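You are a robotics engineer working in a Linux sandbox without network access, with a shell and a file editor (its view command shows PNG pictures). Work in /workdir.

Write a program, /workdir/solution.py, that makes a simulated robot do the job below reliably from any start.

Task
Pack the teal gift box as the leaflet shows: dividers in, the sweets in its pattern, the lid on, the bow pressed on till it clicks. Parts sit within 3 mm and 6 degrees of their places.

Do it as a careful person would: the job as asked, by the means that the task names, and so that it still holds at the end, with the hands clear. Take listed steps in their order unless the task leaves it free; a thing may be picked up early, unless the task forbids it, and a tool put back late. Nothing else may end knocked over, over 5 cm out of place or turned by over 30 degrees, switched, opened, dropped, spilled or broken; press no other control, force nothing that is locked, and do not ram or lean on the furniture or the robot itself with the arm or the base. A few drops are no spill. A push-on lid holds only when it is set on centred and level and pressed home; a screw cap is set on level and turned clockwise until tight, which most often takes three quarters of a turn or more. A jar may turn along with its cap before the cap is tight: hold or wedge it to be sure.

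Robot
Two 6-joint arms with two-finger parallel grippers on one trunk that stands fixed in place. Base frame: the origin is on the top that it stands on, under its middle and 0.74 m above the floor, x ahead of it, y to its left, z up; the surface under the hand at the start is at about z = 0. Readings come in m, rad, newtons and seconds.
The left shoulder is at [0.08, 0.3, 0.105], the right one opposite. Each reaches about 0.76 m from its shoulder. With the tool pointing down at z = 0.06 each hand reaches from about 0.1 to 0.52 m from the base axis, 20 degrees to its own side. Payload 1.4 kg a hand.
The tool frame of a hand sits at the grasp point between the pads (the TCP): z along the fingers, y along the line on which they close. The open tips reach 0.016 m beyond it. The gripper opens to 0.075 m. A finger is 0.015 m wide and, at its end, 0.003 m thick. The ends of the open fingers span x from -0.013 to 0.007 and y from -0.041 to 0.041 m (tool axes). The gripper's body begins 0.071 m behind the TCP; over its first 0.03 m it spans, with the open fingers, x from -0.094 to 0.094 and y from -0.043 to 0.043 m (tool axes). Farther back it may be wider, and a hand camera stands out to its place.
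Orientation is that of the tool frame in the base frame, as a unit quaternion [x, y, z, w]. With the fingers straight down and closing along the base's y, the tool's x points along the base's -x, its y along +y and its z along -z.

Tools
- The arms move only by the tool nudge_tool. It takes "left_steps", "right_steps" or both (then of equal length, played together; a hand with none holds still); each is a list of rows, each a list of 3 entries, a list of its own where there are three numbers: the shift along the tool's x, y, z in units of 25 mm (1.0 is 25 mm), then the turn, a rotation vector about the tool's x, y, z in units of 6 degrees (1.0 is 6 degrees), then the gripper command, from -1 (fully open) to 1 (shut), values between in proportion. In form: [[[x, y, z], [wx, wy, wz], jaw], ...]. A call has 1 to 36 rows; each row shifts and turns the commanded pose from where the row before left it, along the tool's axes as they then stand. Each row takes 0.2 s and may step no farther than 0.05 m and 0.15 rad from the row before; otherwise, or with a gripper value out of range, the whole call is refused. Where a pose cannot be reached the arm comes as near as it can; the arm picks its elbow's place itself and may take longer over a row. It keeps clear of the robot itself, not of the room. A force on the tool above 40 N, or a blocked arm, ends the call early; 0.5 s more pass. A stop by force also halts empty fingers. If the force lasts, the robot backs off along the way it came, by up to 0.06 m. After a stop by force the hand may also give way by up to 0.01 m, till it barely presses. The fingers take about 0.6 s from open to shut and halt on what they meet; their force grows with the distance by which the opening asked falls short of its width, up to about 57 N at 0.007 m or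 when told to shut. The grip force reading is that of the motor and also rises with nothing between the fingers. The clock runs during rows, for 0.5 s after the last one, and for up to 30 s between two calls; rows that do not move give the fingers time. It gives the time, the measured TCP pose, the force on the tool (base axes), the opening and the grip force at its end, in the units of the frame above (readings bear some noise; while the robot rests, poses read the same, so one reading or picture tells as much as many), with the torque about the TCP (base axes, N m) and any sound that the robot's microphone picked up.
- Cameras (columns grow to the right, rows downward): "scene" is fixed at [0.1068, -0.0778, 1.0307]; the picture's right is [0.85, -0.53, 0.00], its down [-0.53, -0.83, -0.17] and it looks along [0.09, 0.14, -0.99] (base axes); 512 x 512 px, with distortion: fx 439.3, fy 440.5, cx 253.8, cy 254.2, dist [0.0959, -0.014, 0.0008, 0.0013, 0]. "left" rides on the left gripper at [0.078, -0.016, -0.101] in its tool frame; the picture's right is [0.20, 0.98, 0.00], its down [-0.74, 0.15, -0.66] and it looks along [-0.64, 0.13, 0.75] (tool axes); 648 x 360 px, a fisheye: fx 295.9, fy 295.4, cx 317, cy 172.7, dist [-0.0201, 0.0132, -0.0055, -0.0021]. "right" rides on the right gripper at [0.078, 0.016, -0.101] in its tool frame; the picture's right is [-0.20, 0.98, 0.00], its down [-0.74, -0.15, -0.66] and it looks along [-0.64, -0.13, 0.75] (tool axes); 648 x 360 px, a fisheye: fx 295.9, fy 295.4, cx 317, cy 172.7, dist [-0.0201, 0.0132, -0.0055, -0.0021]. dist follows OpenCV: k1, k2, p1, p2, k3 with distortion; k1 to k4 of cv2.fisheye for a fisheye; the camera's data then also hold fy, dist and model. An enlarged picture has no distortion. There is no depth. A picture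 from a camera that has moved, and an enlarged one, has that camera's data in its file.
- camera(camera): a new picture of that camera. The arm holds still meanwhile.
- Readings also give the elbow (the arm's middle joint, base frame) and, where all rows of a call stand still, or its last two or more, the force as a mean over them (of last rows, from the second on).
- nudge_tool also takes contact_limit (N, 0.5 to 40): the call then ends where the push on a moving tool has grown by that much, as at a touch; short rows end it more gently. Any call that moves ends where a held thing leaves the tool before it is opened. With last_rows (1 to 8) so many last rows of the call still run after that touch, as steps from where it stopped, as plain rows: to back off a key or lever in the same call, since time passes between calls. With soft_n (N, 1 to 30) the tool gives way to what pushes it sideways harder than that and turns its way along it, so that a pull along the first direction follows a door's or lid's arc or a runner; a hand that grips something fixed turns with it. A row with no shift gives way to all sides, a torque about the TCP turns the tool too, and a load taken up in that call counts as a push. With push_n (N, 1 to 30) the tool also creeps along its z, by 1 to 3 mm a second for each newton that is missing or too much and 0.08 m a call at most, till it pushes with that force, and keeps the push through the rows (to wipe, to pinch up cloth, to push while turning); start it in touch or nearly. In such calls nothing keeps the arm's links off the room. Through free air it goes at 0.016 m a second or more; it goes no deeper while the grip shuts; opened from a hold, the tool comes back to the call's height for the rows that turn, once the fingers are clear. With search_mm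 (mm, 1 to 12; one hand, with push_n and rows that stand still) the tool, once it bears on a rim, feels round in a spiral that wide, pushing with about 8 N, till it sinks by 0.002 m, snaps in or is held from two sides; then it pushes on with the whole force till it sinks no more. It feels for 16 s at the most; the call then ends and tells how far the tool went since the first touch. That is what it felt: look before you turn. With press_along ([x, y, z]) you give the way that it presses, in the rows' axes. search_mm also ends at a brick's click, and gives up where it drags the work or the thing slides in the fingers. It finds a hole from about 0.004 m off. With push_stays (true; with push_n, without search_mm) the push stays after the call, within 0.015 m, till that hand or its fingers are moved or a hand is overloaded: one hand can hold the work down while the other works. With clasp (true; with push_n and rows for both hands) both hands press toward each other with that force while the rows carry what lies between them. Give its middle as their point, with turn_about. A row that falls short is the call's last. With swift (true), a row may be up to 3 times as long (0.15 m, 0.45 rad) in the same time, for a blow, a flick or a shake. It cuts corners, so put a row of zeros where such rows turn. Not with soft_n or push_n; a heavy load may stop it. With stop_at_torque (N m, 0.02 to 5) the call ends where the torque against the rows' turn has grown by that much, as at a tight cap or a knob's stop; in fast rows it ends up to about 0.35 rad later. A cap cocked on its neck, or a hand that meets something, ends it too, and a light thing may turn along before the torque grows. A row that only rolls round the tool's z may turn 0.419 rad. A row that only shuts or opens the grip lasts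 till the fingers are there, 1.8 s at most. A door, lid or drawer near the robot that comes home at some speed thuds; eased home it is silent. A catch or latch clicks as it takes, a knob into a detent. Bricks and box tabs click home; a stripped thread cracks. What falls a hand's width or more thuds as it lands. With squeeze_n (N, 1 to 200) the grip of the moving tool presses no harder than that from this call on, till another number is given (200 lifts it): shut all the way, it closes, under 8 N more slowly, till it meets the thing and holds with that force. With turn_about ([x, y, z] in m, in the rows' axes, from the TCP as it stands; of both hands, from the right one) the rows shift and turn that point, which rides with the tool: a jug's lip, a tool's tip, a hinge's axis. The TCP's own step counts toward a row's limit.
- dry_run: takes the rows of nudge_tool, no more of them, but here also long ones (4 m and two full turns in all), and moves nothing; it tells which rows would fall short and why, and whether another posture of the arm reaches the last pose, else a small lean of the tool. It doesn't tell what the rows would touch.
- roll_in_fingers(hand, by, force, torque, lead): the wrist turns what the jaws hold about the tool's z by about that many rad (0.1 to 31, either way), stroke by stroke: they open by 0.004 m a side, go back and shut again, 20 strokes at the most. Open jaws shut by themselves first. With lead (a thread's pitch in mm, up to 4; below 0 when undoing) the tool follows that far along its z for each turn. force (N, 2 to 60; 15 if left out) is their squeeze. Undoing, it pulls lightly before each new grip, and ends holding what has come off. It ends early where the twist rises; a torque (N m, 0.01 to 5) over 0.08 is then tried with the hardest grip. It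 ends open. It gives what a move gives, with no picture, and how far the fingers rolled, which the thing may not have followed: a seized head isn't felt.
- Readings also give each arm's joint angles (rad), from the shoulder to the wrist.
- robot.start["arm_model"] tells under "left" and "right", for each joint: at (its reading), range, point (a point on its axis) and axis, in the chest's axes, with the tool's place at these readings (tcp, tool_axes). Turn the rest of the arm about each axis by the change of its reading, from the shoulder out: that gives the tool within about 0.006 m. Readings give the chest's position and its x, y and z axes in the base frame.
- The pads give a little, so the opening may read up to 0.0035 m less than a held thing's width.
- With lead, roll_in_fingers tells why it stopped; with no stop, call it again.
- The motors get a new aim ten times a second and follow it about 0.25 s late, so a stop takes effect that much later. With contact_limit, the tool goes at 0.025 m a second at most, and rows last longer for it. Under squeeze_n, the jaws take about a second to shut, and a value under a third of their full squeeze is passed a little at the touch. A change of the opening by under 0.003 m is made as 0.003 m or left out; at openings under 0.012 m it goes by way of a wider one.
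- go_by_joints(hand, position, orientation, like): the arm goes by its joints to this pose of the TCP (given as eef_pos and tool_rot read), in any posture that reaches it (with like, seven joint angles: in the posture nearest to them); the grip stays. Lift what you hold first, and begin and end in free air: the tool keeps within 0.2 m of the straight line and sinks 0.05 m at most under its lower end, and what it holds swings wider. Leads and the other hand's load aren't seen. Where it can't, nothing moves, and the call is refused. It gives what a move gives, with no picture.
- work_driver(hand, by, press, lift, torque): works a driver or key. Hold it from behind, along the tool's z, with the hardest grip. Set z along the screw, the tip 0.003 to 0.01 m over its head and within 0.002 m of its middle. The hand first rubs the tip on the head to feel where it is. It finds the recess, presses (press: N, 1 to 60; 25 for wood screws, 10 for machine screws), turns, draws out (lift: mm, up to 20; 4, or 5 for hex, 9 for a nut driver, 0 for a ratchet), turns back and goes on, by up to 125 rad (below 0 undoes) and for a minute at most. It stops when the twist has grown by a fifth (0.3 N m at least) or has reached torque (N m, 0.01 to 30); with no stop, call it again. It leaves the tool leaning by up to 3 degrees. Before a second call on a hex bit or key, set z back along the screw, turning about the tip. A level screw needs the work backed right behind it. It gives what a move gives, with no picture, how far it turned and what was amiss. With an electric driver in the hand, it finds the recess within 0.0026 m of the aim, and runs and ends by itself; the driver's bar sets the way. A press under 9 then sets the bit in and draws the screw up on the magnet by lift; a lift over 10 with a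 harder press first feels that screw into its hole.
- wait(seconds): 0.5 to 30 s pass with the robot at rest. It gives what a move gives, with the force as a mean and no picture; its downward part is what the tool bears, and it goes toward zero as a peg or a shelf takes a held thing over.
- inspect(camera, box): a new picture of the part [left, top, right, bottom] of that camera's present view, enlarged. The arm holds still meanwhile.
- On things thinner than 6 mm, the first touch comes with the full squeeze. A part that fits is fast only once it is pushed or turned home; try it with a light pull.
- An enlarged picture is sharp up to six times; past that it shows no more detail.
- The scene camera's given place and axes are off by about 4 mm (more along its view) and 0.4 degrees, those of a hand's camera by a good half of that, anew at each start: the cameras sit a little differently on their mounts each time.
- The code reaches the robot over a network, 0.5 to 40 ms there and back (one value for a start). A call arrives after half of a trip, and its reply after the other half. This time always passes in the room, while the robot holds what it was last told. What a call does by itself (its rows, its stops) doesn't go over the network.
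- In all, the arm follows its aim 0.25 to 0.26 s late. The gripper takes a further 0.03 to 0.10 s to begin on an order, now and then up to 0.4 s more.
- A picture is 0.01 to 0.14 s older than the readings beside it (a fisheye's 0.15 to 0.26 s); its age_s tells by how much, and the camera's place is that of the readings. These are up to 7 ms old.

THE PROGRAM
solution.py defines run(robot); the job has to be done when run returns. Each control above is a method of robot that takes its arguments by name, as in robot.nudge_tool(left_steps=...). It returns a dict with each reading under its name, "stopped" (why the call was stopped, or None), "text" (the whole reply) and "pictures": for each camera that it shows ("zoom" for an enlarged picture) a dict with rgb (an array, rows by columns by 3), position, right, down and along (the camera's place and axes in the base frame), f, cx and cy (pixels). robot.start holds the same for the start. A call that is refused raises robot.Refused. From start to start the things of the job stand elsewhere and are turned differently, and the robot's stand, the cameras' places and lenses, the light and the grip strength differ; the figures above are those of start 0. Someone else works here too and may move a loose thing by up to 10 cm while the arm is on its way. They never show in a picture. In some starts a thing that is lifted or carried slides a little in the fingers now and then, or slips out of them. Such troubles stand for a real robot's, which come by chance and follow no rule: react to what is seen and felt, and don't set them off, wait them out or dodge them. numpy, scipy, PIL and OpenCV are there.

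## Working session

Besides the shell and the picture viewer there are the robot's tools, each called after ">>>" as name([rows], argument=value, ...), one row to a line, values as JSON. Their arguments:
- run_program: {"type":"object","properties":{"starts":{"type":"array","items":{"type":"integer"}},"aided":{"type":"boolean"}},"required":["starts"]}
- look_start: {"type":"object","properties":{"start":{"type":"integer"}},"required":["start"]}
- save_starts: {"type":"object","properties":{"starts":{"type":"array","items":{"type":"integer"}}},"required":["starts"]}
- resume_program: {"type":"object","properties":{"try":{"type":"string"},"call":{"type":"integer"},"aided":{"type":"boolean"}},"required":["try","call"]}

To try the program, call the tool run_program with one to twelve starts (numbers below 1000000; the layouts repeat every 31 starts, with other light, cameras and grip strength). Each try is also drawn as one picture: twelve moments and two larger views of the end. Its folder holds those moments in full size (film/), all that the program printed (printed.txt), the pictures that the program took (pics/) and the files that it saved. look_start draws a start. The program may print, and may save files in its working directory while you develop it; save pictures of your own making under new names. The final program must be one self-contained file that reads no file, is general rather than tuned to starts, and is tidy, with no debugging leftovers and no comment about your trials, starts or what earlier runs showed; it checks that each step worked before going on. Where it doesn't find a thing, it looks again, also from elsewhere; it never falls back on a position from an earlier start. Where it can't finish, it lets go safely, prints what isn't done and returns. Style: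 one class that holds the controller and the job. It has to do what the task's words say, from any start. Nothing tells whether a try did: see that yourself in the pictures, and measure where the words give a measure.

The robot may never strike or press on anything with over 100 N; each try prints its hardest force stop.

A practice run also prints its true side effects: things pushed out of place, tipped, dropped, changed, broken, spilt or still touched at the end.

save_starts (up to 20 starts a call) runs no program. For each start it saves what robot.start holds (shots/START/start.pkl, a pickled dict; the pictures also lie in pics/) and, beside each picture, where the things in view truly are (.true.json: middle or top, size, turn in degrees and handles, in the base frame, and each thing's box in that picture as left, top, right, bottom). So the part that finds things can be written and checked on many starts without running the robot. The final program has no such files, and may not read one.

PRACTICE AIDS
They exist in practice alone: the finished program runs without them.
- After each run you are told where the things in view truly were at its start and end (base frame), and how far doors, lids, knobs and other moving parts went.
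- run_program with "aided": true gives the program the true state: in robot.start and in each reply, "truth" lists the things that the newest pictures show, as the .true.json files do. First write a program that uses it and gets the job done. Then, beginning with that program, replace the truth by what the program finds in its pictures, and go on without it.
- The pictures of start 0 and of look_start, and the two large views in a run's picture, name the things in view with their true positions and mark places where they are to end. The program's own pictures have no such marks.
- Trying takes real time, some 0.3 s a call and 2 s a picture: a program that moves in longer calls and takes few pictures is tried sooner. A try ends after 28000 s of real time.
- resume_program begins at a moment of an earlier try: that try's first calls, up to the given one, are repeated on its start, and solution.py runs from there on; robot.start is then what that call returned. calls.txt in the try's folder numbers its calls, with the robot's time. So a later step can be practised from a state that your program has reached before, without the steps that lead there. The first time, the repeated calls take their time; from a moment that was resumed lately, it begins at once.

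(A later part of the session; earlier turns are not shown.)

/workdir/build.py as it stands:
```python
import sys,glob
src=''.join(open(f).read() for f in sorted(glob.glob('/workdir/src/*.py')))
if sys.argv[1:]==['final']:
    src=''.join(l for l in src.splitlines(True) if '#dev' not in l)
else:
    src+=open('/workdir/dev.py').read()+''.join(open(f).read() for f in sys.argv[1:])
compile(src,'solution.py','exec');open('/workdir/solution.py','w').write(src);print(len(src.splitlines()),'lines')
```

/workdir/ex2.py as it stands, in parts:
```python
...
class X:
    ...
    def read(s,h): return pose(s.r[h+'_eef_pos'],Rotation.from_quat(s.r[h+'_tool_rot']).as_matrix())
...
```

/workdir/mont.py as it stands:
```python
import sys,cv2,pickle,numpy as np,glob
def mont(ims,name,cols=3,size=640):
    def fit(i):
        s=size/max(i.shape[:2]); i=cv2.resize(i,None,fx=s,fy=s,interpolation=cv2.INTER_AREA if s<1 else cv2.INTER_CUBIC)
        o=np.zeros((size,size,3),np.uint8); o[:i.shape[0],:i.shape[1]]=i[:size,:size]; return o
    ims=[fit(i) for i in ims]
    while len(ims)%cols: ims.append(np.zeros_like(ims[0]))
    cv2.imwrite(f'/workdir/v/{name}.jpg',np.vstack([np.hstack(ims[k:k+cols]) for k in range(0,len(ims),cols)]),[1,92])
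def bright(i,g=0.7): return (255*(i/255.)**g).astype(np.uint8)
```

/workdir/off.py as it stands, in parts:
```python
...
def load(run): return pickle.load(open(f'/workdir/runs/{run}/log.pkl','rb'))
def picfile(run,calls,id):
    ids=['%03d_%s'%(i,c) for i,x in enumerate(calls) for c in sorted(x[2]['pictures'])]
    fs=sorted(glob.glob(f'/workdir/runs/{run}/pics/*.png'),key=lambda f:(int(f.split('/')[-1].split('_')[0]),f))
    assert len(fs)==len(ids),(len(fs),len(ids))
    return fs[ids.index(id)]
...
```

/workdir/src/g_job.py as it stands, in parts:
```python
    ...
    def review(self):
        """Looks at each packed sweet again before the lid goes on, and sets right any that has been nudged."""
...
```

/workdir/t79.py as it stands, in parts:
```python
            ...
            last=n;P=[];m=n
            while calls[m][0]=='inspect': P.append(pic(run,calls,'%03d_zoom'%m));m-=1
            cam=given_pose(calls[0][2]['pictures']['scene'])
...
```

View /workdir/v/a.jpg

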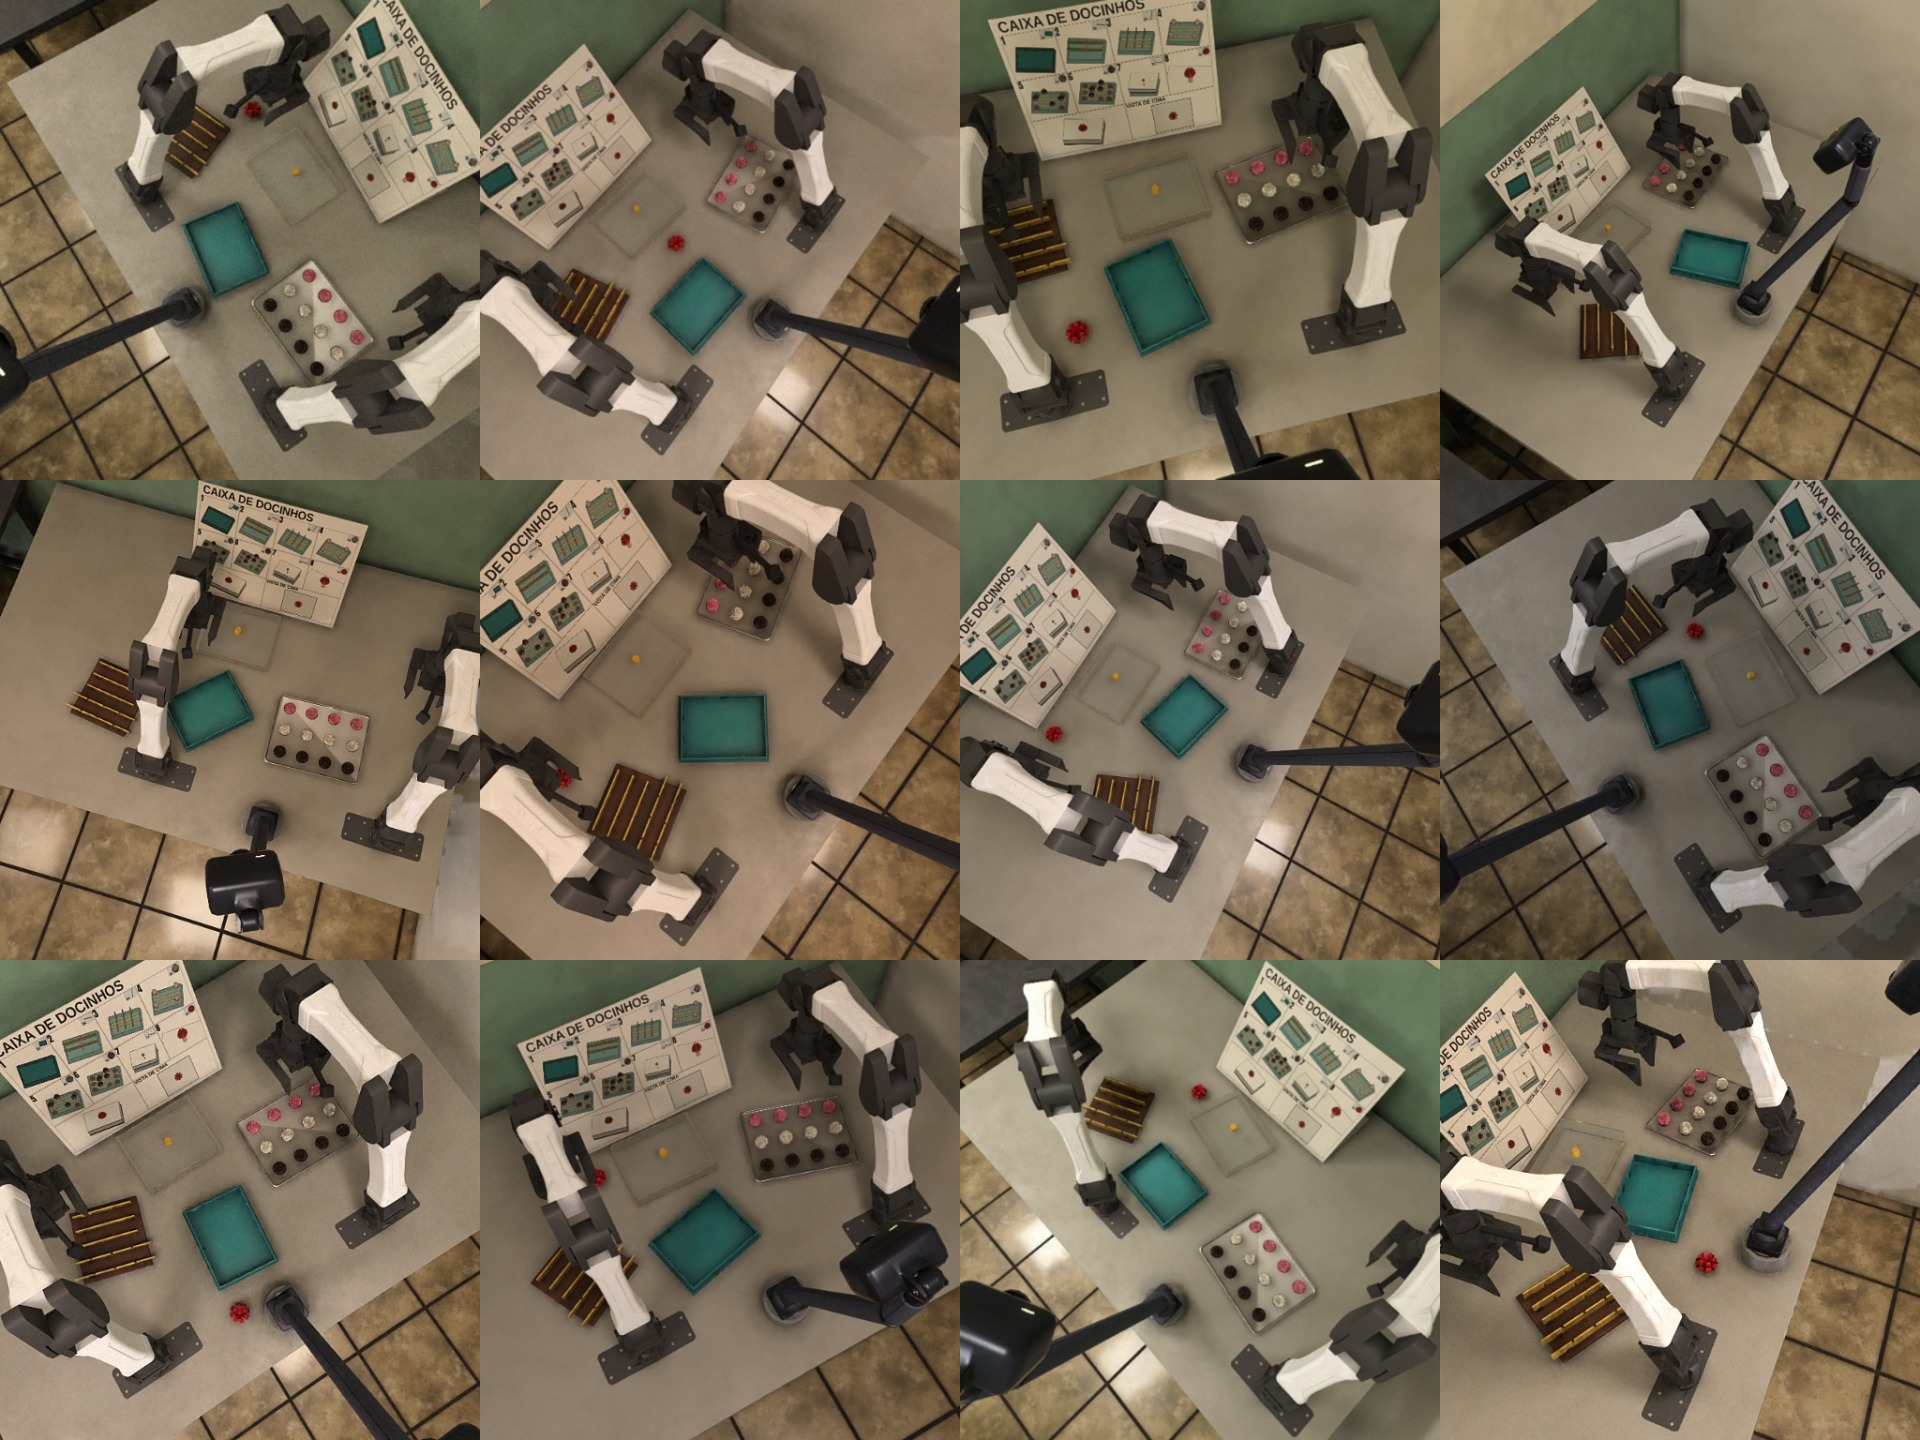

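```bash
cd /workdir; cat > t83.py <<'E'
exec(open('off.py').read())
ref=cv2.imread('shots/2/pics/000_scene.png');s=512/480
src=np.float32([(28,-2),(252,-22),(263,123),(82,158)])*s
H=cv2.getPerspectiveTransform(src,np.float32([(0,0),(900,0),(900,640),(0,640)]))
ref=cv2.warpPerspective(ref,H,(900,640),flags=cv2.INTER_CUBIC)
sift=cv2.SIFT_create();kr,dr=sift.detectAndCompute(ref,None);bf=cv2.BFMatcher();out=[]
for d in sorted(glob.glob('runs/03[059]_start*')+glob.glob('runs/034_start*')):
    run=d.split('/')[1]
    try: calls=load(run)[0]
    except Exception: continue
    ids=['%03d_zoom'%n for n,c in enumerate(calls[:60]) if c[0]=='inspect' and c[1].get('camera')=='scene']
    best=(0,None)
    for id in ids[:16]:
        im=cv2.imread(picfile(run,calls,id));k,de=sift.detectAndCompute(im,None)
        if de is None or len(k)<10: continue
        m=[a for a,b in bf.knnMatch(de,dr,k=2) if a.distance<.8*b.distance]
        if len(m)<10: continue
        M,inl=cv2.findHomography(np.float32([k[a.queryIdx].pt for a in m]),np.float32([kr[a.trainIdx].pt for a in m]),cv2.RANSAC,6)
        if M is None or inl.sum()<10: continue
        w=cv2.warpPerspective(im,M,(900,640),flags=cv2.INTER_CUBIC)[300:500,220:460]
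        cov=(w.sum(2)>0).mean()
        if cov>.9 and inl.sum()>best[0]: best=(inl.sum(),w)
    if best[1] is not None:
        im=cv2.resize(bright(best[1]),(360,300),interpolation=cv2.INTER_CUBIC);cv2.putText(im,run[9:],(5,20),0,.7,(0,0,255),2);out.append(im)
print(len(out));cv2.imwrite('v/b.jpg',ref)
out=out[:15];out+=[out[0]*0]*(-len(out)%5);cv2.imwrite('v/a.jpg',np.vstack([np.hstack(out[i:i+5]) for i in range(0,len(out),5)]))
E
timeout 550 python t83.py
```

```text
19
```

View /workdir/v/a.jpg

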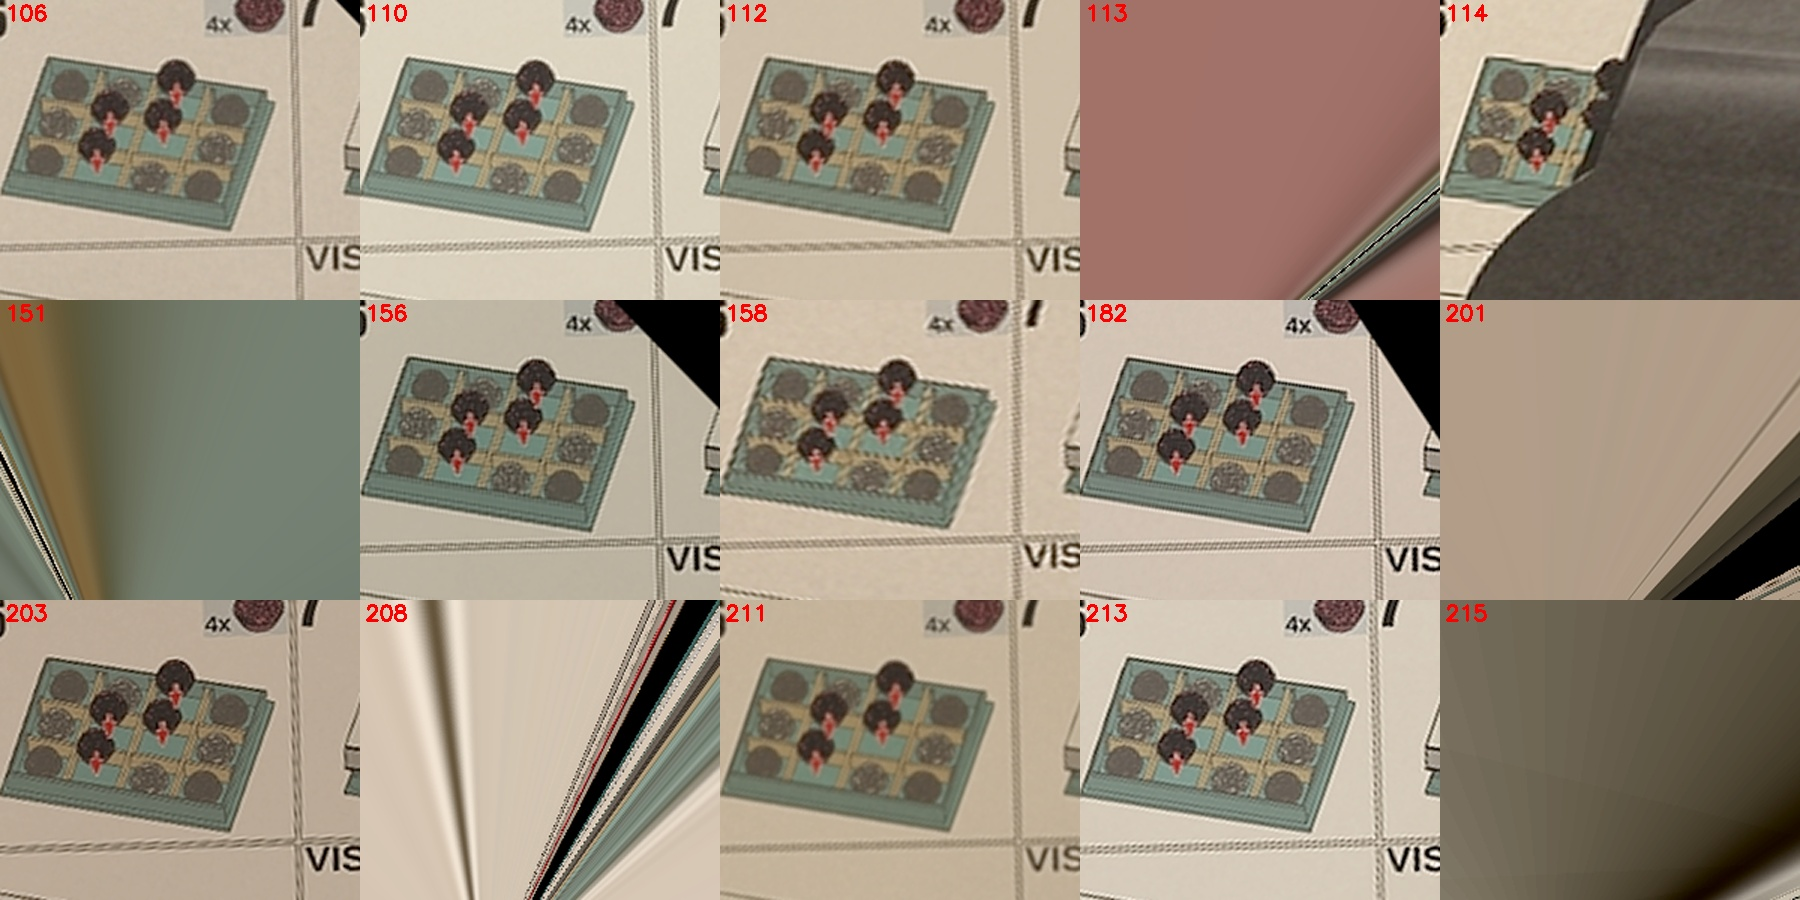

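```bash
cd /workdir; python build.py
```

```text
2197 lines
```

>>> run_program(starts=[310,311,313,315,316,318,319,322,324,326,329,332])

```text
start 310: the program ran to its end; ended at 2113 s after 1154 calls; force stops 0; side effects: none; picture: runs/041_start310/film.png
truly, at the start (base frame, m): teal gift box middle [0.16, 0.069, 0.013], turned 81.0 degrees; long divider middle [0.168, 0.349, 0.017], turned -69.0 degrees; long divider middle [0.201, 0.362, 0.017], turned -69.0 degrees; short divider middle [0.234, 0.375, 0.017], turned -69.0 degrees; short divider middle [0.266, 0.387, 0.017], turned -69.0 degrees; short divider middle [0.299, 0.4, 0.017], turned -69.0 degrees; chocolate sweet middle [0.179, -0.108, 0.019], turned -86.0 degrees; chocolate sweet middle [0.183, -0.168, 0.019], turned -49.0 degrees; chocolate sweet middle [0.187, -0.228, 0.019], turned -12.0 degrees; chocolate sweet middle [0.192, -0.288, 0.019], turned 25.0 degrees; coconut sweet middle [0.239, -0.104, 0.019], turned -49.0 degrees; coconut sweet middle [0.243, -0.164, 0.019], turned -12.0 degrees; coconut sweet middle [0.247, -0.223, 0.019], turned 25.0 degrees; coconut sweet middle [0.252, -0.283, 0.019], turned 62.0 degrees; pink sweet middle [0.299, -0.099, 0.019], turned -12.0 degrees; pink sweet middle [0.303, -0.159, 0.019], turned 25.0 degrees
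truly, at the end (base frame, m): teal gift box middle [0.158, 0.07, 0.013], turned 81.0 degrees; long divider middle [0.182, 0.066, 0.014], turned 81.0 degrees; long divider middle [0.135, 0.074, 0.014], turned 81.0 degrees; short divider middle [0.151, 0.023, 0.014], turned 171.0 degrees; short divider middle [0.158, 0.07, 0.014], turned 171.0 degrees; short divider middle [0.166, 0.116, 0.014], turned 171.0 degrees; chocolate sweet middle [0.124, 0.147, 0.02], turned -21.0 degrees; chocolate sweet middle [0.102, 0.008, 0.02], turned -134.0 degrees; chocolate sweet middle [0.194, -0.007, 0.02], turned 68.0 degrees; chocolate sweet middle [0.216, 0.131, 0.02], turned 135.0 degrees; coconut sweet middle [0.169, 0.14, 0.02], turned 30.0 degrees; coconut sweet middle [0.107, 0.052, 0.02], turned -80.0 degrees; coconut sweet middle [0.146, 0.001, 0.02], turned 13.0 degrees; coconut sweet middle [0.208, 0.084, 0.02], turned 52.0 degrees; pink sweet middle [0.116, 0.099, 0.02], turned -97.0 degrees; pink sweet middle [0.156, 0.047, 0.02], turned -106.0 degrees
The gift box is packed.
real 3097 s cpu 211

start 311: the program ran to its end; ended at 1671 s after 899 calls; force stops 0; side effects: none; picture: runs/041_start311/film.png
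truly, at the start (base frame, m): teal gift box middle [0.172, 0.081, 0.013], turned -95.0 degrees; long divider middle [0.325, 0.253, 0.017], turned -78.0 degrees; long divider middle [0.36, 0.26, 0.017], turned -78.0 degrees; short divider middle [0.394, 0.267, 0.017], turned -78.0 degrees; short divider middle [0.428, 0.275, 0.017], turned -78.0 degrees; short divider middle [0.462, 0.282, 0.017], turned -78.0 degrees; chocolate sweet middle [0.188, -0.205, 0.019], turned -82.0 degrees; chocolate sweet middle [0.197, -0.265, 0.019], turned -45.0 degrees; chocolate sweet middle [0.205, -0.324, 0.019], turned -8.0 degrees; chocolate sweet middle [0.214, -0.384, 0.019], turned 29.0 degrees; coconut sweet middle [0.248, -0.197, 0.019], turned -45.0 degrees; coconut sweet middle [0.256, -0.256, 0.019], turned -8.0 degrees; coconut sweet middle [0.265, -0.316, 0.019], turned 29.0 degrees; coconut sweet middle [0.273, -0.375, 0.019], turned 66.0 degrees; pink sweet middle [0.307, -0.188, 0.019], turned -8.0 degrees; pink sweet middle [0.315, -0.248, 0.019], turned 29.0 degrees
truly, at the end (base frame, m): teal gift box middle [0.171, 0.078, 0.013], turned -95.0 degrees; long divider middle [0.148, 0.08, 0.014], turned -95.0 degrees; long divider middle [0.195, 0.077, 0.014], turned -95.0 degrees; short divider middle [0.167, 0.031, 0.014], turned -5.0 degrees; short divider middle [0.171, 0.078, 0.014], turned -5.0 degrees; short divider middle [0.175, 0.125, 0.014], turned 175.0 degrees; chocolate sweet middle [0.224, 0.143, 0.02], turned 4.0 degrees; chocolate sweet middle [0.117, 0.011, 0.02], turned -109.0 degrees; chocolate sweet middle [0.211, 0.005, 0.02], turned 32.0 degrees; chocolate sweet middle [0.13, 0.15, 0.02], turned 169.0 degrees; coconut sweet middle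 [0.123, 0.059, 0.02], turned -80.0 degrees; coconut sweet middle [0.166, 0.009, 0.02], turned 63.0 degrees; coconut sweet middle [0.22, 0.099, 0.02], turned 115.0 degrees; coconut sweet middle [0.177, 0.148, 0.02], turned 166.0 degrees; pink sweet middle [0.172, 0.102, 0.02], turned 47.0 degrees; pink sweet middle [0.127, 0.105, 0.02], turned 100.0 degrees
The gift box is packed.
real 2678 s cpu 174

start 313: the program ran to its end; ended at 1738 s after 941 calls; force stops 0; side effects: none; picture: runs/041_start313/film.png
truly, at the start (base frame, m): teal gift box middle [0.18, -0.086, 0.013], turned 17.0 degrees; long divider middle [0.23, 0.205, 0.017], turned -53.0 degrees; long divider middle [0.258, 0.226, 0.017], turned -53.0 degrees; short divider middle [0.286, 0.247, 0.017], turned -53.0 degrees; short divider middle [0.314, 0.268, 0.017], turned -53.0 degrees; short divider middle [0.342, 0.289, 0.017], turned -53.0 degrees; chocolate sweet middle [0.354, -0.25, 0.019], turned -88.0 degrees; chocolate sweet middle [0.356, -0.31, 0.019], turned -51.0 degrees; chocolate sweet middle [0.359, -0.37, 0.019], turned -14.0 degrees; chocolate sweet middle [0.361, -0.429, 0.019], turned 23.0 degrees; coconut sweet middle [0.414, -0.247, 0.019], turned -51.0 degrees; coconut sweet middle [0.416, -0.307, 0.019], turned -14.0 degrees; coconut sweet middle [0.419, -0.367, 0.019], turned 23.0 degrees; coconut sweet middle [0.421, -0.427, 0.019], turned 60.0 degrees; pink sweet middle [0.474, -0.245, 0.019], turned -14.0 degrees; pink sweet middle [0.476, -0.305, 0.019], turned 23.0 degrees
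truly, at the end (base frame, m): teal gift box middle [0.182, -0.087, 0.013], turned 17.0 degrees; long divider middle [0.176, -0.064, 0.014], turned 17.0 degrees; long divider middle [0.189, -0.109, 0.014], turned 17.0 degrees; short divider middle [0.183, -0.087, 0.014], turned -73.0 degrees; short divider middle [0.137, -0.1, 0.014], turned -73.0 degrees; short divider middle [0.228, -0.074, 0.014], turned -73.0 degrees; chocolate sweet middle [0.264, -0.111, 0.02], turned -41.0 degrees; chocolate sweet middle [0.237, -0.022, 0.02], turned 11.0 degrees; chocolate sweet middle [0.101, -0.061, 0.02], turned 153.0 degrees; chocolate sweet middle [0.129, -0.152, 0.02], turned 70.0 degrees; coconut sweet middle [0.147, -0.047, 0.02], turned 86.0 degrees; coconut sweet middle [0.252, -0.065, 0.02], turned 48.0 degrees; coconut sweet middle [0.116, -0.106, 0.02], turned 60.0 degrees; coconut sweet middle [0.218, -0.125, 0.02], turned 92.0 degrees; pink sweet middle [0.16, -0.093, 0.02], turned 1.0 degrees; pink sweet middle [0.191, -0.033, 0.02], turned 175.0 degrees
The gift box is packed.
real 2735 s cpu 185

start 315: the program ran to its end; ended at 1817 s after 954 calls; force stops 0; side effects: none; picture: runs/041_start315/film.png
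truly, at the start (base frame, m): teal gift box middle [0.237, -0.017, 0.013], turned -142.0 degrees; long divider middle [0.209, 0.226, 0.017], turned -74.0 degrees; long divider middle [0.242, 0.236, 0.017], turned -74.0 degrees; short divider middle [0.276, 0.246, 0.017], turned -74.0 degrees; short divider middle [0.31, 0.255, 0.017], turned -74.0 degrees; short divider middle [0.343, 0.265, 0.017], turned -74.0 degrees; chocolate sweet middle [0.318, -0.268, 0.019], turned -74.0 degrees; chocolate sweet middle [0.335, -0.325, 0.019], turned -37.0 degrees; chocolate sweet middle [0.352, -0.383, 0.019], turned 0.0 degrees; chocolate sweet middle [0.369, -0.44, 0.019], turned 37.0 degrees; coconut sweet middle [0.376, -0.251, 0.019], turned -37.0 degrees; coconut sweet middle [0.392, -0.308, 0.019], turned 0.0 degrees; coconut sweet middle [0.409, -0.366, 0.019], turned 37.0 degrees; coconut sweet middle [0.426, -0.423, 0.019], turned 74.0 degrees; pink sweet middle [0.433, -0.234, 0.019], turned 0.0 degrees; pink sweet middle [0.45, -0.291, 0.019], turned 37.0 degrees
truly, at the end (base frame, m): teal gift box middle [0.236, -0.015, 0.013], turned -142.0 degrees; long divider middle [0.222, 0.003, 0.014], turned -142.0 degrees; long divider middle [0.251, -0.034, 0.014], turned -142.0 degrees; short divider middle [0.199, -0.044, 0.014], turned -52.0 degrees; short divider middle [0.236, -0.015, 0.014], turned -52.0 degrees; short divider middle [0.273, 0.014, 0.014], turned -52.0 degrees; chocolate sweet middle [0.209, -0.095, 0.02], turned -35.0 degrees; chocolate sweet middle [0.153, -0.02, 0.02], turned 1.0 degrees; chocolate sweet middle [0.262, 0.065, 0.02], turned 8.0 degrees; chocolate sweet middle [0.32, -0.009, 0.02], turned 105.0 degrees; coconut sweet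 middle [0.292, 0.029, 0.02], turned -58.0 degrees; coconut sweet middle [0.181, -0.058, 0.02], turned 83.0 degrees; coconut sweet middle [0.284, -0.037, 0.02], turned 90.0 degrees; coconut sweet middle [0.189, 0.008, 0.02], turned 172.0 degrees; pink sweet middle [0.254, -0.001, 0.02], turned 106.0 degrees; pink sweet middle [0.248, -0.066, 0.02], turned 79.0 degrees
The gift box is packed.
real 2692 s cpu 193

start 316: the program ran to its end; ended at 2020 s after 992 calls; force stops 0; side effects: none; picture: runs/041_start316/film.png
truly, at the start (base frame, m): teal gift box middle [0.232, -0.031, 0.013], turned -105.0 degrees; long divider middle [0.184, 0.241, 0.017], turned -68.0 degrees; long divider middle [0.216, 0.254, 0.017], turned -68.0 degrees; short divider middle [0.249, 0.267, 0.017], turned -68.0 degrees; short divider middle [0.281, 0.281, 0.017], turned -68.0 degrees; short divider middle [0.313, 0.294, 0.017], turned -68.0 degrees; chocolate sweet middle [0.177, -0.235, 0.019], turned -88.0 degrees; chocolate sweet middle [0.18, -0.295, 0.019], turned -51.0 degrees; chocolate sweet middle [0.182, -0.355, 0.019], turned -14.0 degrees; chocolate sweet middle [0.185, -0.415, 0.019], turned 23.0 degrees; coconut sweet middle [0.237, -0.233, 0.019], turned -51.0 degrees; coconut sweet middle [0.24, -0.293, 0.019], turned -14.0 degrees; coconut sweet middle [0.242, -0.353, 0.019], turned 23.0 degrees; coconut sweet middle [0.245, -0.413, 0.019], turned 60.0 degrees; pink sweet middle [0.297, -0.23, 0.019], turned -14.0 degrees; pink sweet middle [0.3, -0.29, 0.019], turned 23.0 degrees
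truly, at the end (base frame, m): teal gift box middle [0.235, -0.031, 0.013], turned -105.0 degrees; long divider middle [0.257, -0.037, 0.014], turned -105.0 degrees; long divider middle [0.212, -0.025, 0.014], turned -105.0 degrees; short divider middle [0.247, 0.015, 0.014], turned -15.0 degrees; short divider middle [0.222, -0.076, 0.014], turned -15.0 degrees; short divider middle [0.235, -0.031, 0.014], turned -15.0 degrees; chocolate sweet middle [0.262, -0.11, 0.02], turned -90.0 degrees; chocolate sweet middle [0.299, 0.024, 0.02], turned 118.0 degrees; chocolate sweet middle [0.169, -0.086, 0.02], turned 121.0 degrees; chocolate sweet middle [0.207, 0.049, 0.02], turned 173.0 degrees; coconut sweet middle [0.184, -0.039, 0.02], turned 25.0 degrees; coconut sweet middle [0.287, -0.021, 0.02], turned 76.0 degrees; coconut sweet middle [0.217, -0.097, 0.02], turned 127.0 degrees; coconut sweet middle [0.253, 0.037, 0.02], turned 165.0 degrees; pink sweet middle [0.229, -0.055, 0.02], turned 106.0 degrees; pink sweet middle [0.275, -0.065, 0.02], turned 26.0 degrees
The gift box is packed.
real 2863 s cpu 193

start 318: the program ran to its end; ended at 1581 s after 859 calls; force stops 0; side effects: none; picture: runs/041_start318/film.png
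truly, at the start (base frame, m): teal gift box middle [0.203, 0.021, 0.013], turned 174.0 degrees; long divider middle [0.28, 0.278, 0.017], turned -106.0 degrees; long divider middle [0.314, 0.269, 0.017], turned -106.0 degrees; short divider middle [0.348, 0.259, 0.017], turned -106.0 degrees; short divider middle [0.381, 0.249, 0.017], turned -106.0 degrees; short divider middle [0.415, 0.239, 0.017], turned -106.0 degrees; chocolate sweet middle [0.277, -0.166, 0.019], turned -91.0 degrees; chocolate sweet middle [0.276, -0.226, 0.019], turned -54.0 degrees; chocolate sweet middle [0.275, -0.286, 0.019], turned -17.0 degrees; chocolate sweet middle [0.273, -0.346, 0.019], turned 20.0 degrees; coconut sweet middle [0.337, -0.167, 0.019], turned -54.0 degrees; coconut sweet middle [0.336, -0.227, 0.019], turned -17.0 degrees; coconut sweet middle [0.335, -0.287, 0.019], turned 20.0 degrees; coconut sweet middle [0.333, -0.347, 0.019], turned 57.0 degrees; pink sweet middle [0.397, -0.169, 0.019], turned -17.0 degrees; pink sweet middle [0.396, -0.229, 0.019], turned 20.0 degrees
truly, at the end (base frame, m): teal gift box middle [0.204, 0.019, 0.013], turned 173.0 degrees; long divider middle [0.201, -0.004, 0.014], turned 173.0 degrees; long divider middle [0.207, 0.042, 0.014], turned 173.0 degrees; short divider middle [0.157, 0.025, 0.014], turned 83.0 degrees; short divider middle [0.251, 0.014, 0.014], turned 83.0 degrees; short divider middle [0.204, 0.019, 0.014], turned 83.0 degrees; chocolate sweet middle [0.128, -0.02, 0.02], turned -83.0 degrees; chocolate sweet middle [0.269, -0.035, 0.02], turned 14.0 degrees; chocolate sweet middle [0.281, 0.059, 0.02], turned 67.0 degrees; chocolate sweet middle [0.139, 0.074, 0.02], turned 118.0 degrees; coconut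 sweet middle [0.276, 0.011, 0.02], turned -46.0 degrees; coconut sweet middle [0.186, 0.07, 0.02], turned 51.0 degrees; coconut sweet middle [0.223, -0.028, 0.02], turned 57.0 degrees; coconut sweet middle [0.133, 0.029, 0.02], turned 6.0 degrees; pink sweet middle [0.175, -0.023, 0.02], turned 51.0 degrees; pink sweet middle [0.227, 0.018, 0.02], turned 89.0 degrees
The gift box is packed.
real 2490 s cpu 168

start 319: the program ran to its end; ended at 1265 s after 703 calls; force stops 0; side effects: none; picture: runs/041_start319/film.png
truly, at the start (base frame, m): teal gift box middle [0.208, 0.085, 0.013], turned 104.0 degrees; long divider middle [0.202, 0.318, 0.017], turned -62.0 degrees; long divider middle [0.233, 0.335, 0.017], turned -62.0 degrees; short divider middle [0.264, 0.351, 0.017], turned -62.0 degrees; short divider middle [0.295, 0.367, 0.017], turned -62.0 degrees; short divider middle [0.326, 0.384, 0.017], turned -62.0 degrees; chocolate sweet middle [0.298, -0.127, 0.019], turned -107.0 degrees; chocolate sweet middle [0.28, -0.184, 0.019], turned -70.0 degrees; chocolate sweet middle [0.263, -0.242, 0.019], turned -33.0 degrees; chocolate sweet middle [0.246, -0.299, 0.019], turned 4.0 degrees; coconut sweet middle [0.355, -0.144, 0.019], turned -70.0 degrees; coconut sweet middle [0.338, -0.202, 0.019], turned -33.0 degrees; coconut sweet middle [0.321, -0.259, 0.019], turned 4.0 degrees; coconut sweet middle [0.303, -0.317, 0.019], turned 41.0 degrees; pink sweet middle [0.413, -0.162, 0.019], turned -33.0 degrees; pink sweet middle [0.395, -0.219, 0.019], turned 4.0 degrees
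truly, at the end (base frame, m): teal gift box middle [0.21, 0.084, 0.013], turned 104.0 degrees; long divider middle [0.233, 0.089, 0.014], turned -76.0 degrees; long divider middle [0.187, 0.078, 0.014], turned -76.0 degrees; short divider middle [0.199, 0.13, 0.014], turned 14.0 degrees; short divider middle [0.209, 0.084, 0.014], turned 14.0 degrees; short divider middle [0.221, 0.038, 0.014], turned 14.0 degrees; chocolate sweet middle [0.238, 0.164, 0.02], turned -122.0 degrees; chocolate sweet middle [0.148, 0.142, 0.02], turned 4.0 degrees; chocolate sweet middle [0.272, 0.028, 0.02], turned -78.0 degrees; chocolate sweet middle [0.181, 0.005, 0.02], turned 64.0 degrees; coconut sweet middle [0.193, 0.152, 0.02], turned 3.0 degrees; coconut sweet middle [0.226, 0.017, 0.02], turned 11.0 degrees; coconut sweet middle [0.25, 0.117, 0.02], turned 92.0 degrees; coconut sweet middle [0.171, 0.051, 0.02], turned 102.0 degrees; pink sweet middle [0.205, 0.106, 0.02], turned 57.0 degrees; pink sweet middle [0.215, 0.062, 0.02], turned 138.0 degrees
The gift box is packed.
real 2076 s cpu 143

start 322: the program ran to its end; ended at 2166 s after 1141 calls; force stops 0; side effects: none; picture: runs/041_start322/film.png
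truly, at the start (base frame, m): teal gift box middle [0.25, 0.24, 0.013], turned -50.0 degrees; long divider middle [0.134, 0.475, 0.017], turned -70.0 degrees; long divider middle [0.167, 0.487, 0.017], turned -70.0 degrees; short divider middle [0.2, 0.499, 0.017], turned -70.0 degrees; short divider middle [0.233, 0.511, 0.017], turned -70.0 degrees; short divider middle [0.266, 0.523, 0.017], turned -70.0 degrees; chocolate sweet middle [0.298, 0.039, 0.019], turned -101.0 degrees; chocolate sweet middle [0.287, -0.02, 0.019], turned -64.0 degrees; chocolate sweet middle [0.275, -0.079, 0.019], turned -27.0 degrees; chocolate sweet middle [0.263, -0.137, 0.019], turned 10.0 degrees; coconut sweet middle [0.357, 0.028, 0.019], turned -64.0 degrees; coconut sweet middle [0.345, -0.031, 0.019], turned -27.0 degrees; coconut sweet middle [0.334, -0.09, 0.019], turned 10.0 degrees; coconut sweet middle [0.322, -0.149, 0.019], turned 47.0 degrees; pink sweet middle [0.416, 0.016, 0.019], turned -27.0 degrees; pink sweet middle [0.404, -0.043, 0.019], turned 10.0 degrees
truly, at the end (base frame, m): teal gift box middle [0.223, 0.279, 0.013], turned -36.0 degrees; long divider middle [0.236, 0.298, 0.014], turned 144.0 degrees; long divider middle [0.209, 0.26, 0.014], turned 144.0 degrees; short divider middle [0.261, 0.251, 0.014], turned -126.0 degrees; short divider middle [0.184, 0.307, 0.014], turned -126.0 degrees; short divider middle [0.222, 0.279, 0.014], turned -126.0 degrees; chocolate sweet middle [0.192, 0.357, 0.02], turned -48.0 degrees; chocolate sweet middle [0.308, 0.276, 0.02], turned -86.0 degrees; chocolate sweet middle [0.137, 0.283, 0.02], turned -34.0 degrees; chocolate sweet middle [0.251, 0.199, 0.02], turned 35.0 degrees; coconut sweet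 middle [0.166, 0.322, 0.02], turned -54.0 degrees; coconut sweet middle [0.23, 0.331, 0.02], turned 70.0 degrees; coconut sweet middle [0.28, 0.237, 0.02], turned 79.0 degrees; coconut sweet middle [0.213, 0.229, 0.02], turned 114.0 degrees; pink sweet middle [0.203, 0.293, 0.02], turned 70.0 degrees; pink sweet middle [0.271, 0.302, 0.02], turned 18.0 degrees
The gift box is packed.
real 3211 s cpu 292

start 324: the program ran to its end; ended at 1406 s after 856 calls; force stops 0; side effects: none; picture: runs/041_start324/film.png
truly, at the start (base frame, m): teal gift box middle [0.279, 0.274, 0.013], turned -92.0 degrees; long divider middle [0.117, 0.506, 0.017], turned -90.0 degrees; long divider middle [0.152, 0.506, 0.017], turned -90.0 degrees; short divider middle [0.187, 0.506, 0.017], turned -90.0 degrees; short divider middle [0.222, 0.506, 0.017], turned -90.0 degrees; short divider middle [0.257, 0.506, 0.017], turned -90.0 degrees; chocolate sweet middle [0.186, 0.093, 0.019], turned -95.0 degrees; chocolate sweet middle [0.181, 0.033, 0.019], turned -58.0 degrees; chocolate sweet middle [0.175, -0.026, 0.019], turned -21.0 degrees; chocolate sweet middle [0.17, -0.086, 0.019], turned 16.0 degrees; coconut sweet middle [0.246, 0.088, 0.019], turned -58.0 degrees; coconut sweet middle [0.24, 0.028, 0.019], turned -21.0 degrees; coconut sweet middle [0.235, -0.032, 0.019], turned 16.0 degrees; coconut sweet middle [0.23, -0.092, 0.019], turned 53.0 degrees; pink sweet middle [0.305, 0.082, 0.019], turned -21.0 degrees; pink sweet middle [0.3, 0.023, 0.019], turned 16.0 degrees
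truly, at the end (base frame, m): teal gift box middle [0.279, 0.276, 0.013], turned -92.0 degrees; long divider middle [0.255, 0.277, 0.014], turned 88.0 degrees; long divider middle [0.302, 0.275, 0.014], turned 88.0 degrees; short divider middle [0.279, 0.276, 0.014], turned 178.0 degrees; short divider middle [0.277, 0.229, 0.014], turned 178.0 degrees; short divider middle [0.281, 0.323, 0.014], turned 178.0 degrees; chocolate sweet middle [0.324, 0.204, 0.02], turned -38.0 degrees; chocolate sweet middle [0.329, 0.345, 0.02], turned 4.0 degrees; chocolate sweet middle [0.23, 0.207, 0.02], turned 52.0 degrees; chocolate sweet middle [0.235, 0.348, 0.02], turned -152.0 degrees; coconut sweet middle [0.283, 0.347, 0.02], turned -16.0 degrees; coconut sweet middle [0.327, 0.298, 0.02], turned 36.0 degrees; coconut sweet middle [0.232, 0.254, 0.02], turned 74.0 degrees; coconut sweet middle [0.278, 0.205, 0.02], turned 126.0 degrees; pink sweet middle [0.232, 0.301, 0.02], turned 111.0 degrees; pink sweet middle [0.281, 0.301, 0.02], turned 58.0 degrees
The gift box is packed.
real 2296 s cpu 143

start 326: the program ran to its end; ended at 1540 s after 779 calls; force stops 0; side effects: none; picture: runs/041_start326/film.png
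truly, at the start (base frame, m): teal gift box middle [0.218, 0.009, 0.013], turned 2.0 degrees; long divider middle [0.298, 0.279, 0.017], turned -95.0 degrees; long divider middle [0.333, 0.275, 0.017], turned -95.0 degrees; short divider middle [0.368, 0.272, 0.017], turned -95.0 degrees; short divider middle [0.403, 0.269, 0.017], turned -95.0 degrees; short divider middle [0.437, 0.266, 0.017], turned -95.0 degrees; chocolate sweet middle [0.182, -0.243, 0.019], turned -81.0 degrees; chocolate sweet middle [0.191, -0.303, 0.019], turned -44.0 degrees; chocolate sweet middle [0.2, -0.362, 0.019], turned -7.0 degrees; chocolate sweet middle [0.209, -0.421, 0.019], turned 30.0 degrees; coconut sweet middle [0.241, -0.234, 0.019], turned -44.0 degrees; coconut sweet middle [0.25, -0.294, 0.019], turned -7.0 degrees; coconut sweet middle [0.259, -0.353, 0.019], turned 30.0 degrees; coconut sweet middle [0.268, -0.412, 0.019], turned 67.0 degrees; pink sweet middle [0.301, -0.225, 0.019], turned -7.0 degrees; pink sweet middle [0.31, -0.285, 0.019], turned 30.0 degrees
truly, at the end (base frame, m): teal gift box middle [0.218, 0.01, 0.013], turned 2.0 degrees; long divider middle [0.217, 0.033, 0.014], turned -178.0 degrees; long divider middle [0.219, -0.014, 0.014], turned -178.0 degrees; short divider middle [0.265, 0.012, 0.014], turned 92.0 degrees; short divider middle [0.218, 0.01, 0.014], turned 92.0 degrees; short divider middle [0.171, 0.008, 0.014], turned -88.0 degrees; chocolate sweet middle [0.145, 0.053, 0.02], turned -5.0 degrees; chocolate sweet middle [0.29, -0.033, 0.02], turned -56.0 degrees; chocolate sweet middle [0.15, -0.04, 0.02], turned 85.0 degrees; chocolate sweet middle [0.287, 0.059, 0.02], turned -178.0 degrees; coconut sweet middle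 [0.243, -0.034, 0.02], turned -12.0 degrees; coconut sweet middle [0.193, 0.056, 0.02], turned 129.0 degrees; coconut sweet middle [0.149, 0.007, 0.02], turned 92.0 degrees; coconut sweet middle [0.288, 0.012, 0.02], turned -126.0 degrees; pink sweet middle [0.196, -0.038, 0.02], turned 25.0 degrees; pink sweet middle [0.195, 0.01, 0.02], turned 75.0 degrees
The gift box is packed.
real 2343 s cpu 180

start 329: the program ran to its end; ended at 1142 s after 659 calls; force stops 0; side effects: none; picture: runs/041_start329/film.png
truly, at the start (base frame, m): teal gift box middle [0.246, 0.337, 0.013], turned 89.0 degrees; long divider middle [0.212, 0.617, 0.017], turned -108.0 degrees; long divider middle [0.245, 0.606, 0.017], turned -108.0 degrees; short divider middle [0.278, 0.596, 0.017], turned -108.0 degrees; short divider middle [0.312, 0.585, 0.017], turned -108.0 degrees; short divider middle [0.345, 0.574, 0.017], turned -108.0 degrees; chocolate sweet middle [0.138, 0.137, 0.019], turned -84.0 degrees; chocolate sweet middle [0.144, 0.077, 0.019], turned -47.0 degrees; chocolate sweet middle [0.15, 0.018, 0.019], turned -10.0 degrees; chocolate sweet middle [0.156, -0.042, 0.019], turned 27.0 degrees; coconut sweet middle [0.198, 0.143, 0.019], turned -47.0 degrees; coconut sweet middle [0.204, 0.083, 0.019], turned -10.0 degrees; coconut sweet middle [0.21, 0.024, 0.019], turned 27.0 degrees; coconut sweet middle [0.216, -0.036, 0.019], turned 64.0 degrees; pink sweet middle [0.258, 0.149, 0.019], turned -10.0 degrees; pink sweet middle [0.264, 0.089, 0.019], turned 27.0 degrees
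truly, at the end (base frame, m): teal gift box middle [0.247, 0.338, 0.013], turned 89.0 degrees; long divider middle [0.224, 0.338, 0.014], turned -91.0 degrees; long divider middle [0.271, 0.337, 0.014], turned -91.0 degrees; short divider middle [0.247, 0.337, 0.014], turned 179.0 degrees; short divider middle [0.246, 0.29, 0.014], turned 179.0 degrees; short divider middle [0.248, 0.385, 0.014], turned 179.0 degrees; chocolate sweet middle [0.203, 0.41, 0.02], turned 19.0 degrees; chocolate sweet middle [0.295, 0.406, 0.02], turned 71.0 degrees; chocolate sweet middle [0.199, 0.268, 0.02], turned 63.0 degrees; chocolate sweet middle [0.293, 0.266, 0.02], turned 101.0 degrees; coconut sweet middle [0.248, 0.267, 0.02], turned -4.0 degrees; coconut sweet middle [0.295, 0.361, 0.02], turned 48.0 degrees; coconut sweet middle [0.2, 0.315, 0.02], turned 130.0 degrees; coconut sweet middle [0.248, 0.409, 0.02], turned -119.0 degrees; pink sweet middle [0.249, 0.36, 0.02], turned 18.0 degrees; pink sweet middle [0.2, 0.362, 0.02], turned 116.0 degrees
The gift box is packed.
real 1863 s cpu 102

start 332: the program ran to its end; ended at 1570 s after 857 calls; force stops 0; side effects: none; picture: runs/041_start332/film.png
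truly, at the start (base frame, m): teal gift box middle [0.214, -0.061, 0.013], turned 38.0 degrees; long divider middle [0.22, 0.178, 0.017], turned -73.0 degrees; long divider middle [0.254, 0.188, 0.017], turned -73.0 degrees; short divider middle [0.287, 0.198, 0.017], turned -73.0 degrees; short divider middle [0.321, 0.208, 0.017], turned -73.0 degrees; short divider middle [0.354, 0.218, 0.017], turned -73.0 degrees; chocolate sweet middle [0.24, -0.301, 0.019], turned -109.0 degrees; chocolate sweet middle [0.22, -0.358, 0.019], turned -72.0 degrees; chocolate sweet middle [0.201, -0.415, 0.019], turned -35.0 degrees; chocolate sweet middle [0.182, -0.471, 0.019], turned 2.0 degrees; coconut sweet middle [0.296, -0.32, 0.019], turned -72.0 degrees; coconut sweet middle [0.277, -0.377, 0.019], turned -35.0 degrees; coconut sweet middle [0.258, -0.434, 0.019], turned 2.0 degrees; coconut sweet middle [0.238, -0.491, 0.019], turned 39.0 degrees; pink sweet middle [0.353, -0.34, 0.019], turned -35.0 degrees; pink sweet middle [0.334, -0.396, 0.019], turned 2.0 degrees
truly, at the end (base frame, m): teal gift box middle [0.215, -0.067, 0.013], turned 38.0 degrees; long divider middle [0.23, -0.085, 0.014], turned 38.0 degrees; long divider middle [0.201, -0.048, 0.014], turned -142.0 degrees; short divider middle [0.178, -0.095, 0.014], turned -52.0 degrees; short divider middle [0.215, -0.066, 0.014], turned -52.0 degrees; short divider middle [0.252, -0.037, 0.014], turned -52.0 degrees; chocolate sweet middle [0.299, -0.061, 0.02], turned -56.0 degrees; chocolate sweet middle [0.243, 0.014, 0.02], turned 11.0 degrees; chocolate sweet middle [0.19, -0.145, 0.02], turned 48.0 degrees; chocolate sweet middle [0.131, -0.072, 0.02], turned -155.0 degrees; coconut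 sweet middle [0.263, -0.088, 0.02], turned -36.0 degrees; coconut sweet middle [0.16, -0.109, 0.02], turned 64.0 degrees; coconut sweet middle [0.168, -0.043, 0.02], turned 119.0 degrees; coconut sweet middle [0.271, -0.023, 0.02], turned 121.0 degrees; pink sweet middle [0.235, -0.052, 0.02], turned 23.0 degrees; pink sweet middle [0.205, -0.016, 0.02], turned 142.0 degrees
The gift box is packed.
real 2461 s cpu 165
```

```bash
cd /workdir; ls runs/041_start310 | head -20
for d in runs/041_start*; do r=${d#runs/}; echo "$r plans $(grep -c ' plan ' $d/log.txt) redo $(grep -c 'index=-1$' $d/log.txt) failed $(grep -c ' failed' $d/log.txt) stopped $(grep -c ' stopped' $d/log.txt) turn $(grep -c ' turn ' $d/log.txt) lie $(grep -c ' lie ' $d/log.txt) shift $(grep -c ' shift ' $d/log.txt) calib $(grep -c ' calibrated' $d/log.txt) settle $(grep -c ' settle' $d/log.txt) maxlooks $(grep -o 'looks=[0-9]' $d/log.txt | sort | tail -1) $(grep -h SOUND $d/log.txt | cut -c1-40 | tr '\n' ';')"; done
```

```text
calls.txt
film
film.png
log.pkl
log.txt
pics
printed.txt
solution.py
041_start310 plans 30 redo 9 failed 0 stopped 0 turn 0 lie 2 shift 0 calib 1 settle 98 maxlooks looks=4 1146 SOUND snap;
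041_start311 plans 22 redo 3 failed 0 stopped 0 turn 0 lie 2 shift 0 calib 1 settle 77 maxlooks looks=4 891 SOUND snap;
041_start313 plans 23 redo 0 failed 3 stopped 2 turn 0 lie 2 shift 0 calib 1 settle 83 maxlooks looks=4 933 SOUND snap;934 SOUND pop;
041_start315 plans 20 redo 0 failed 1 stopped 1 turn 5 lie 15 shift 0 calib 1 settle 88 maxlooks looks=1 946 SOUND snap;
041_start316 plans 24 redo 1 failed 1 stopped 1 turn 2 lie 8 shift 0 calib 1 settle 76 maxlooks looks=4 984 SOUND snap;
041_start318 plans 21 redo 0 failed 2 stopped 2 turn 0 lie 2 shift 0 calib 1 settle 87 maxlooks looks=1 851 SOUND snap;
041_start319 plans 20 redo 0 failed 1 stopped 0 turn 0 lie 2 shift 0 calib 1 settle 59 maxlooks looks=1 695 SOUND snap;
041_start322 plans 26 redo 1 failed 4 stopped 40 turn 0 lie 0 shift 0 calib 1 settle 79 maxlooks looks=4 1133 SOUND snap;
041_start324 plans 20 redo 1 failed 0 stopped 0 turn 0 lie 1 shift 0 calib 1 settle 91 maxlooks looks=3 848 SOUND snap;
041_start326 plans 20 redo 0 failed 0 stopped 0 turn 0 lie 2 shift 0 calib 1 settle 61 maxlooks looks=4 772 SOUND snap;773 SOUND pop;
041_start329 plans 19 redo 0 failed 0 stopped 0 turn 0 lie 1 shift 0 calib 1 settle 51 maxlooks looks=1 651 SOUND snap;
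041_start332 plans 23 redo 2 failed 0 stopped 0 turn 0 lie 3 shift 0 calib 1 settle 70 maxlooks looks=4 849 SOUND snap;
```

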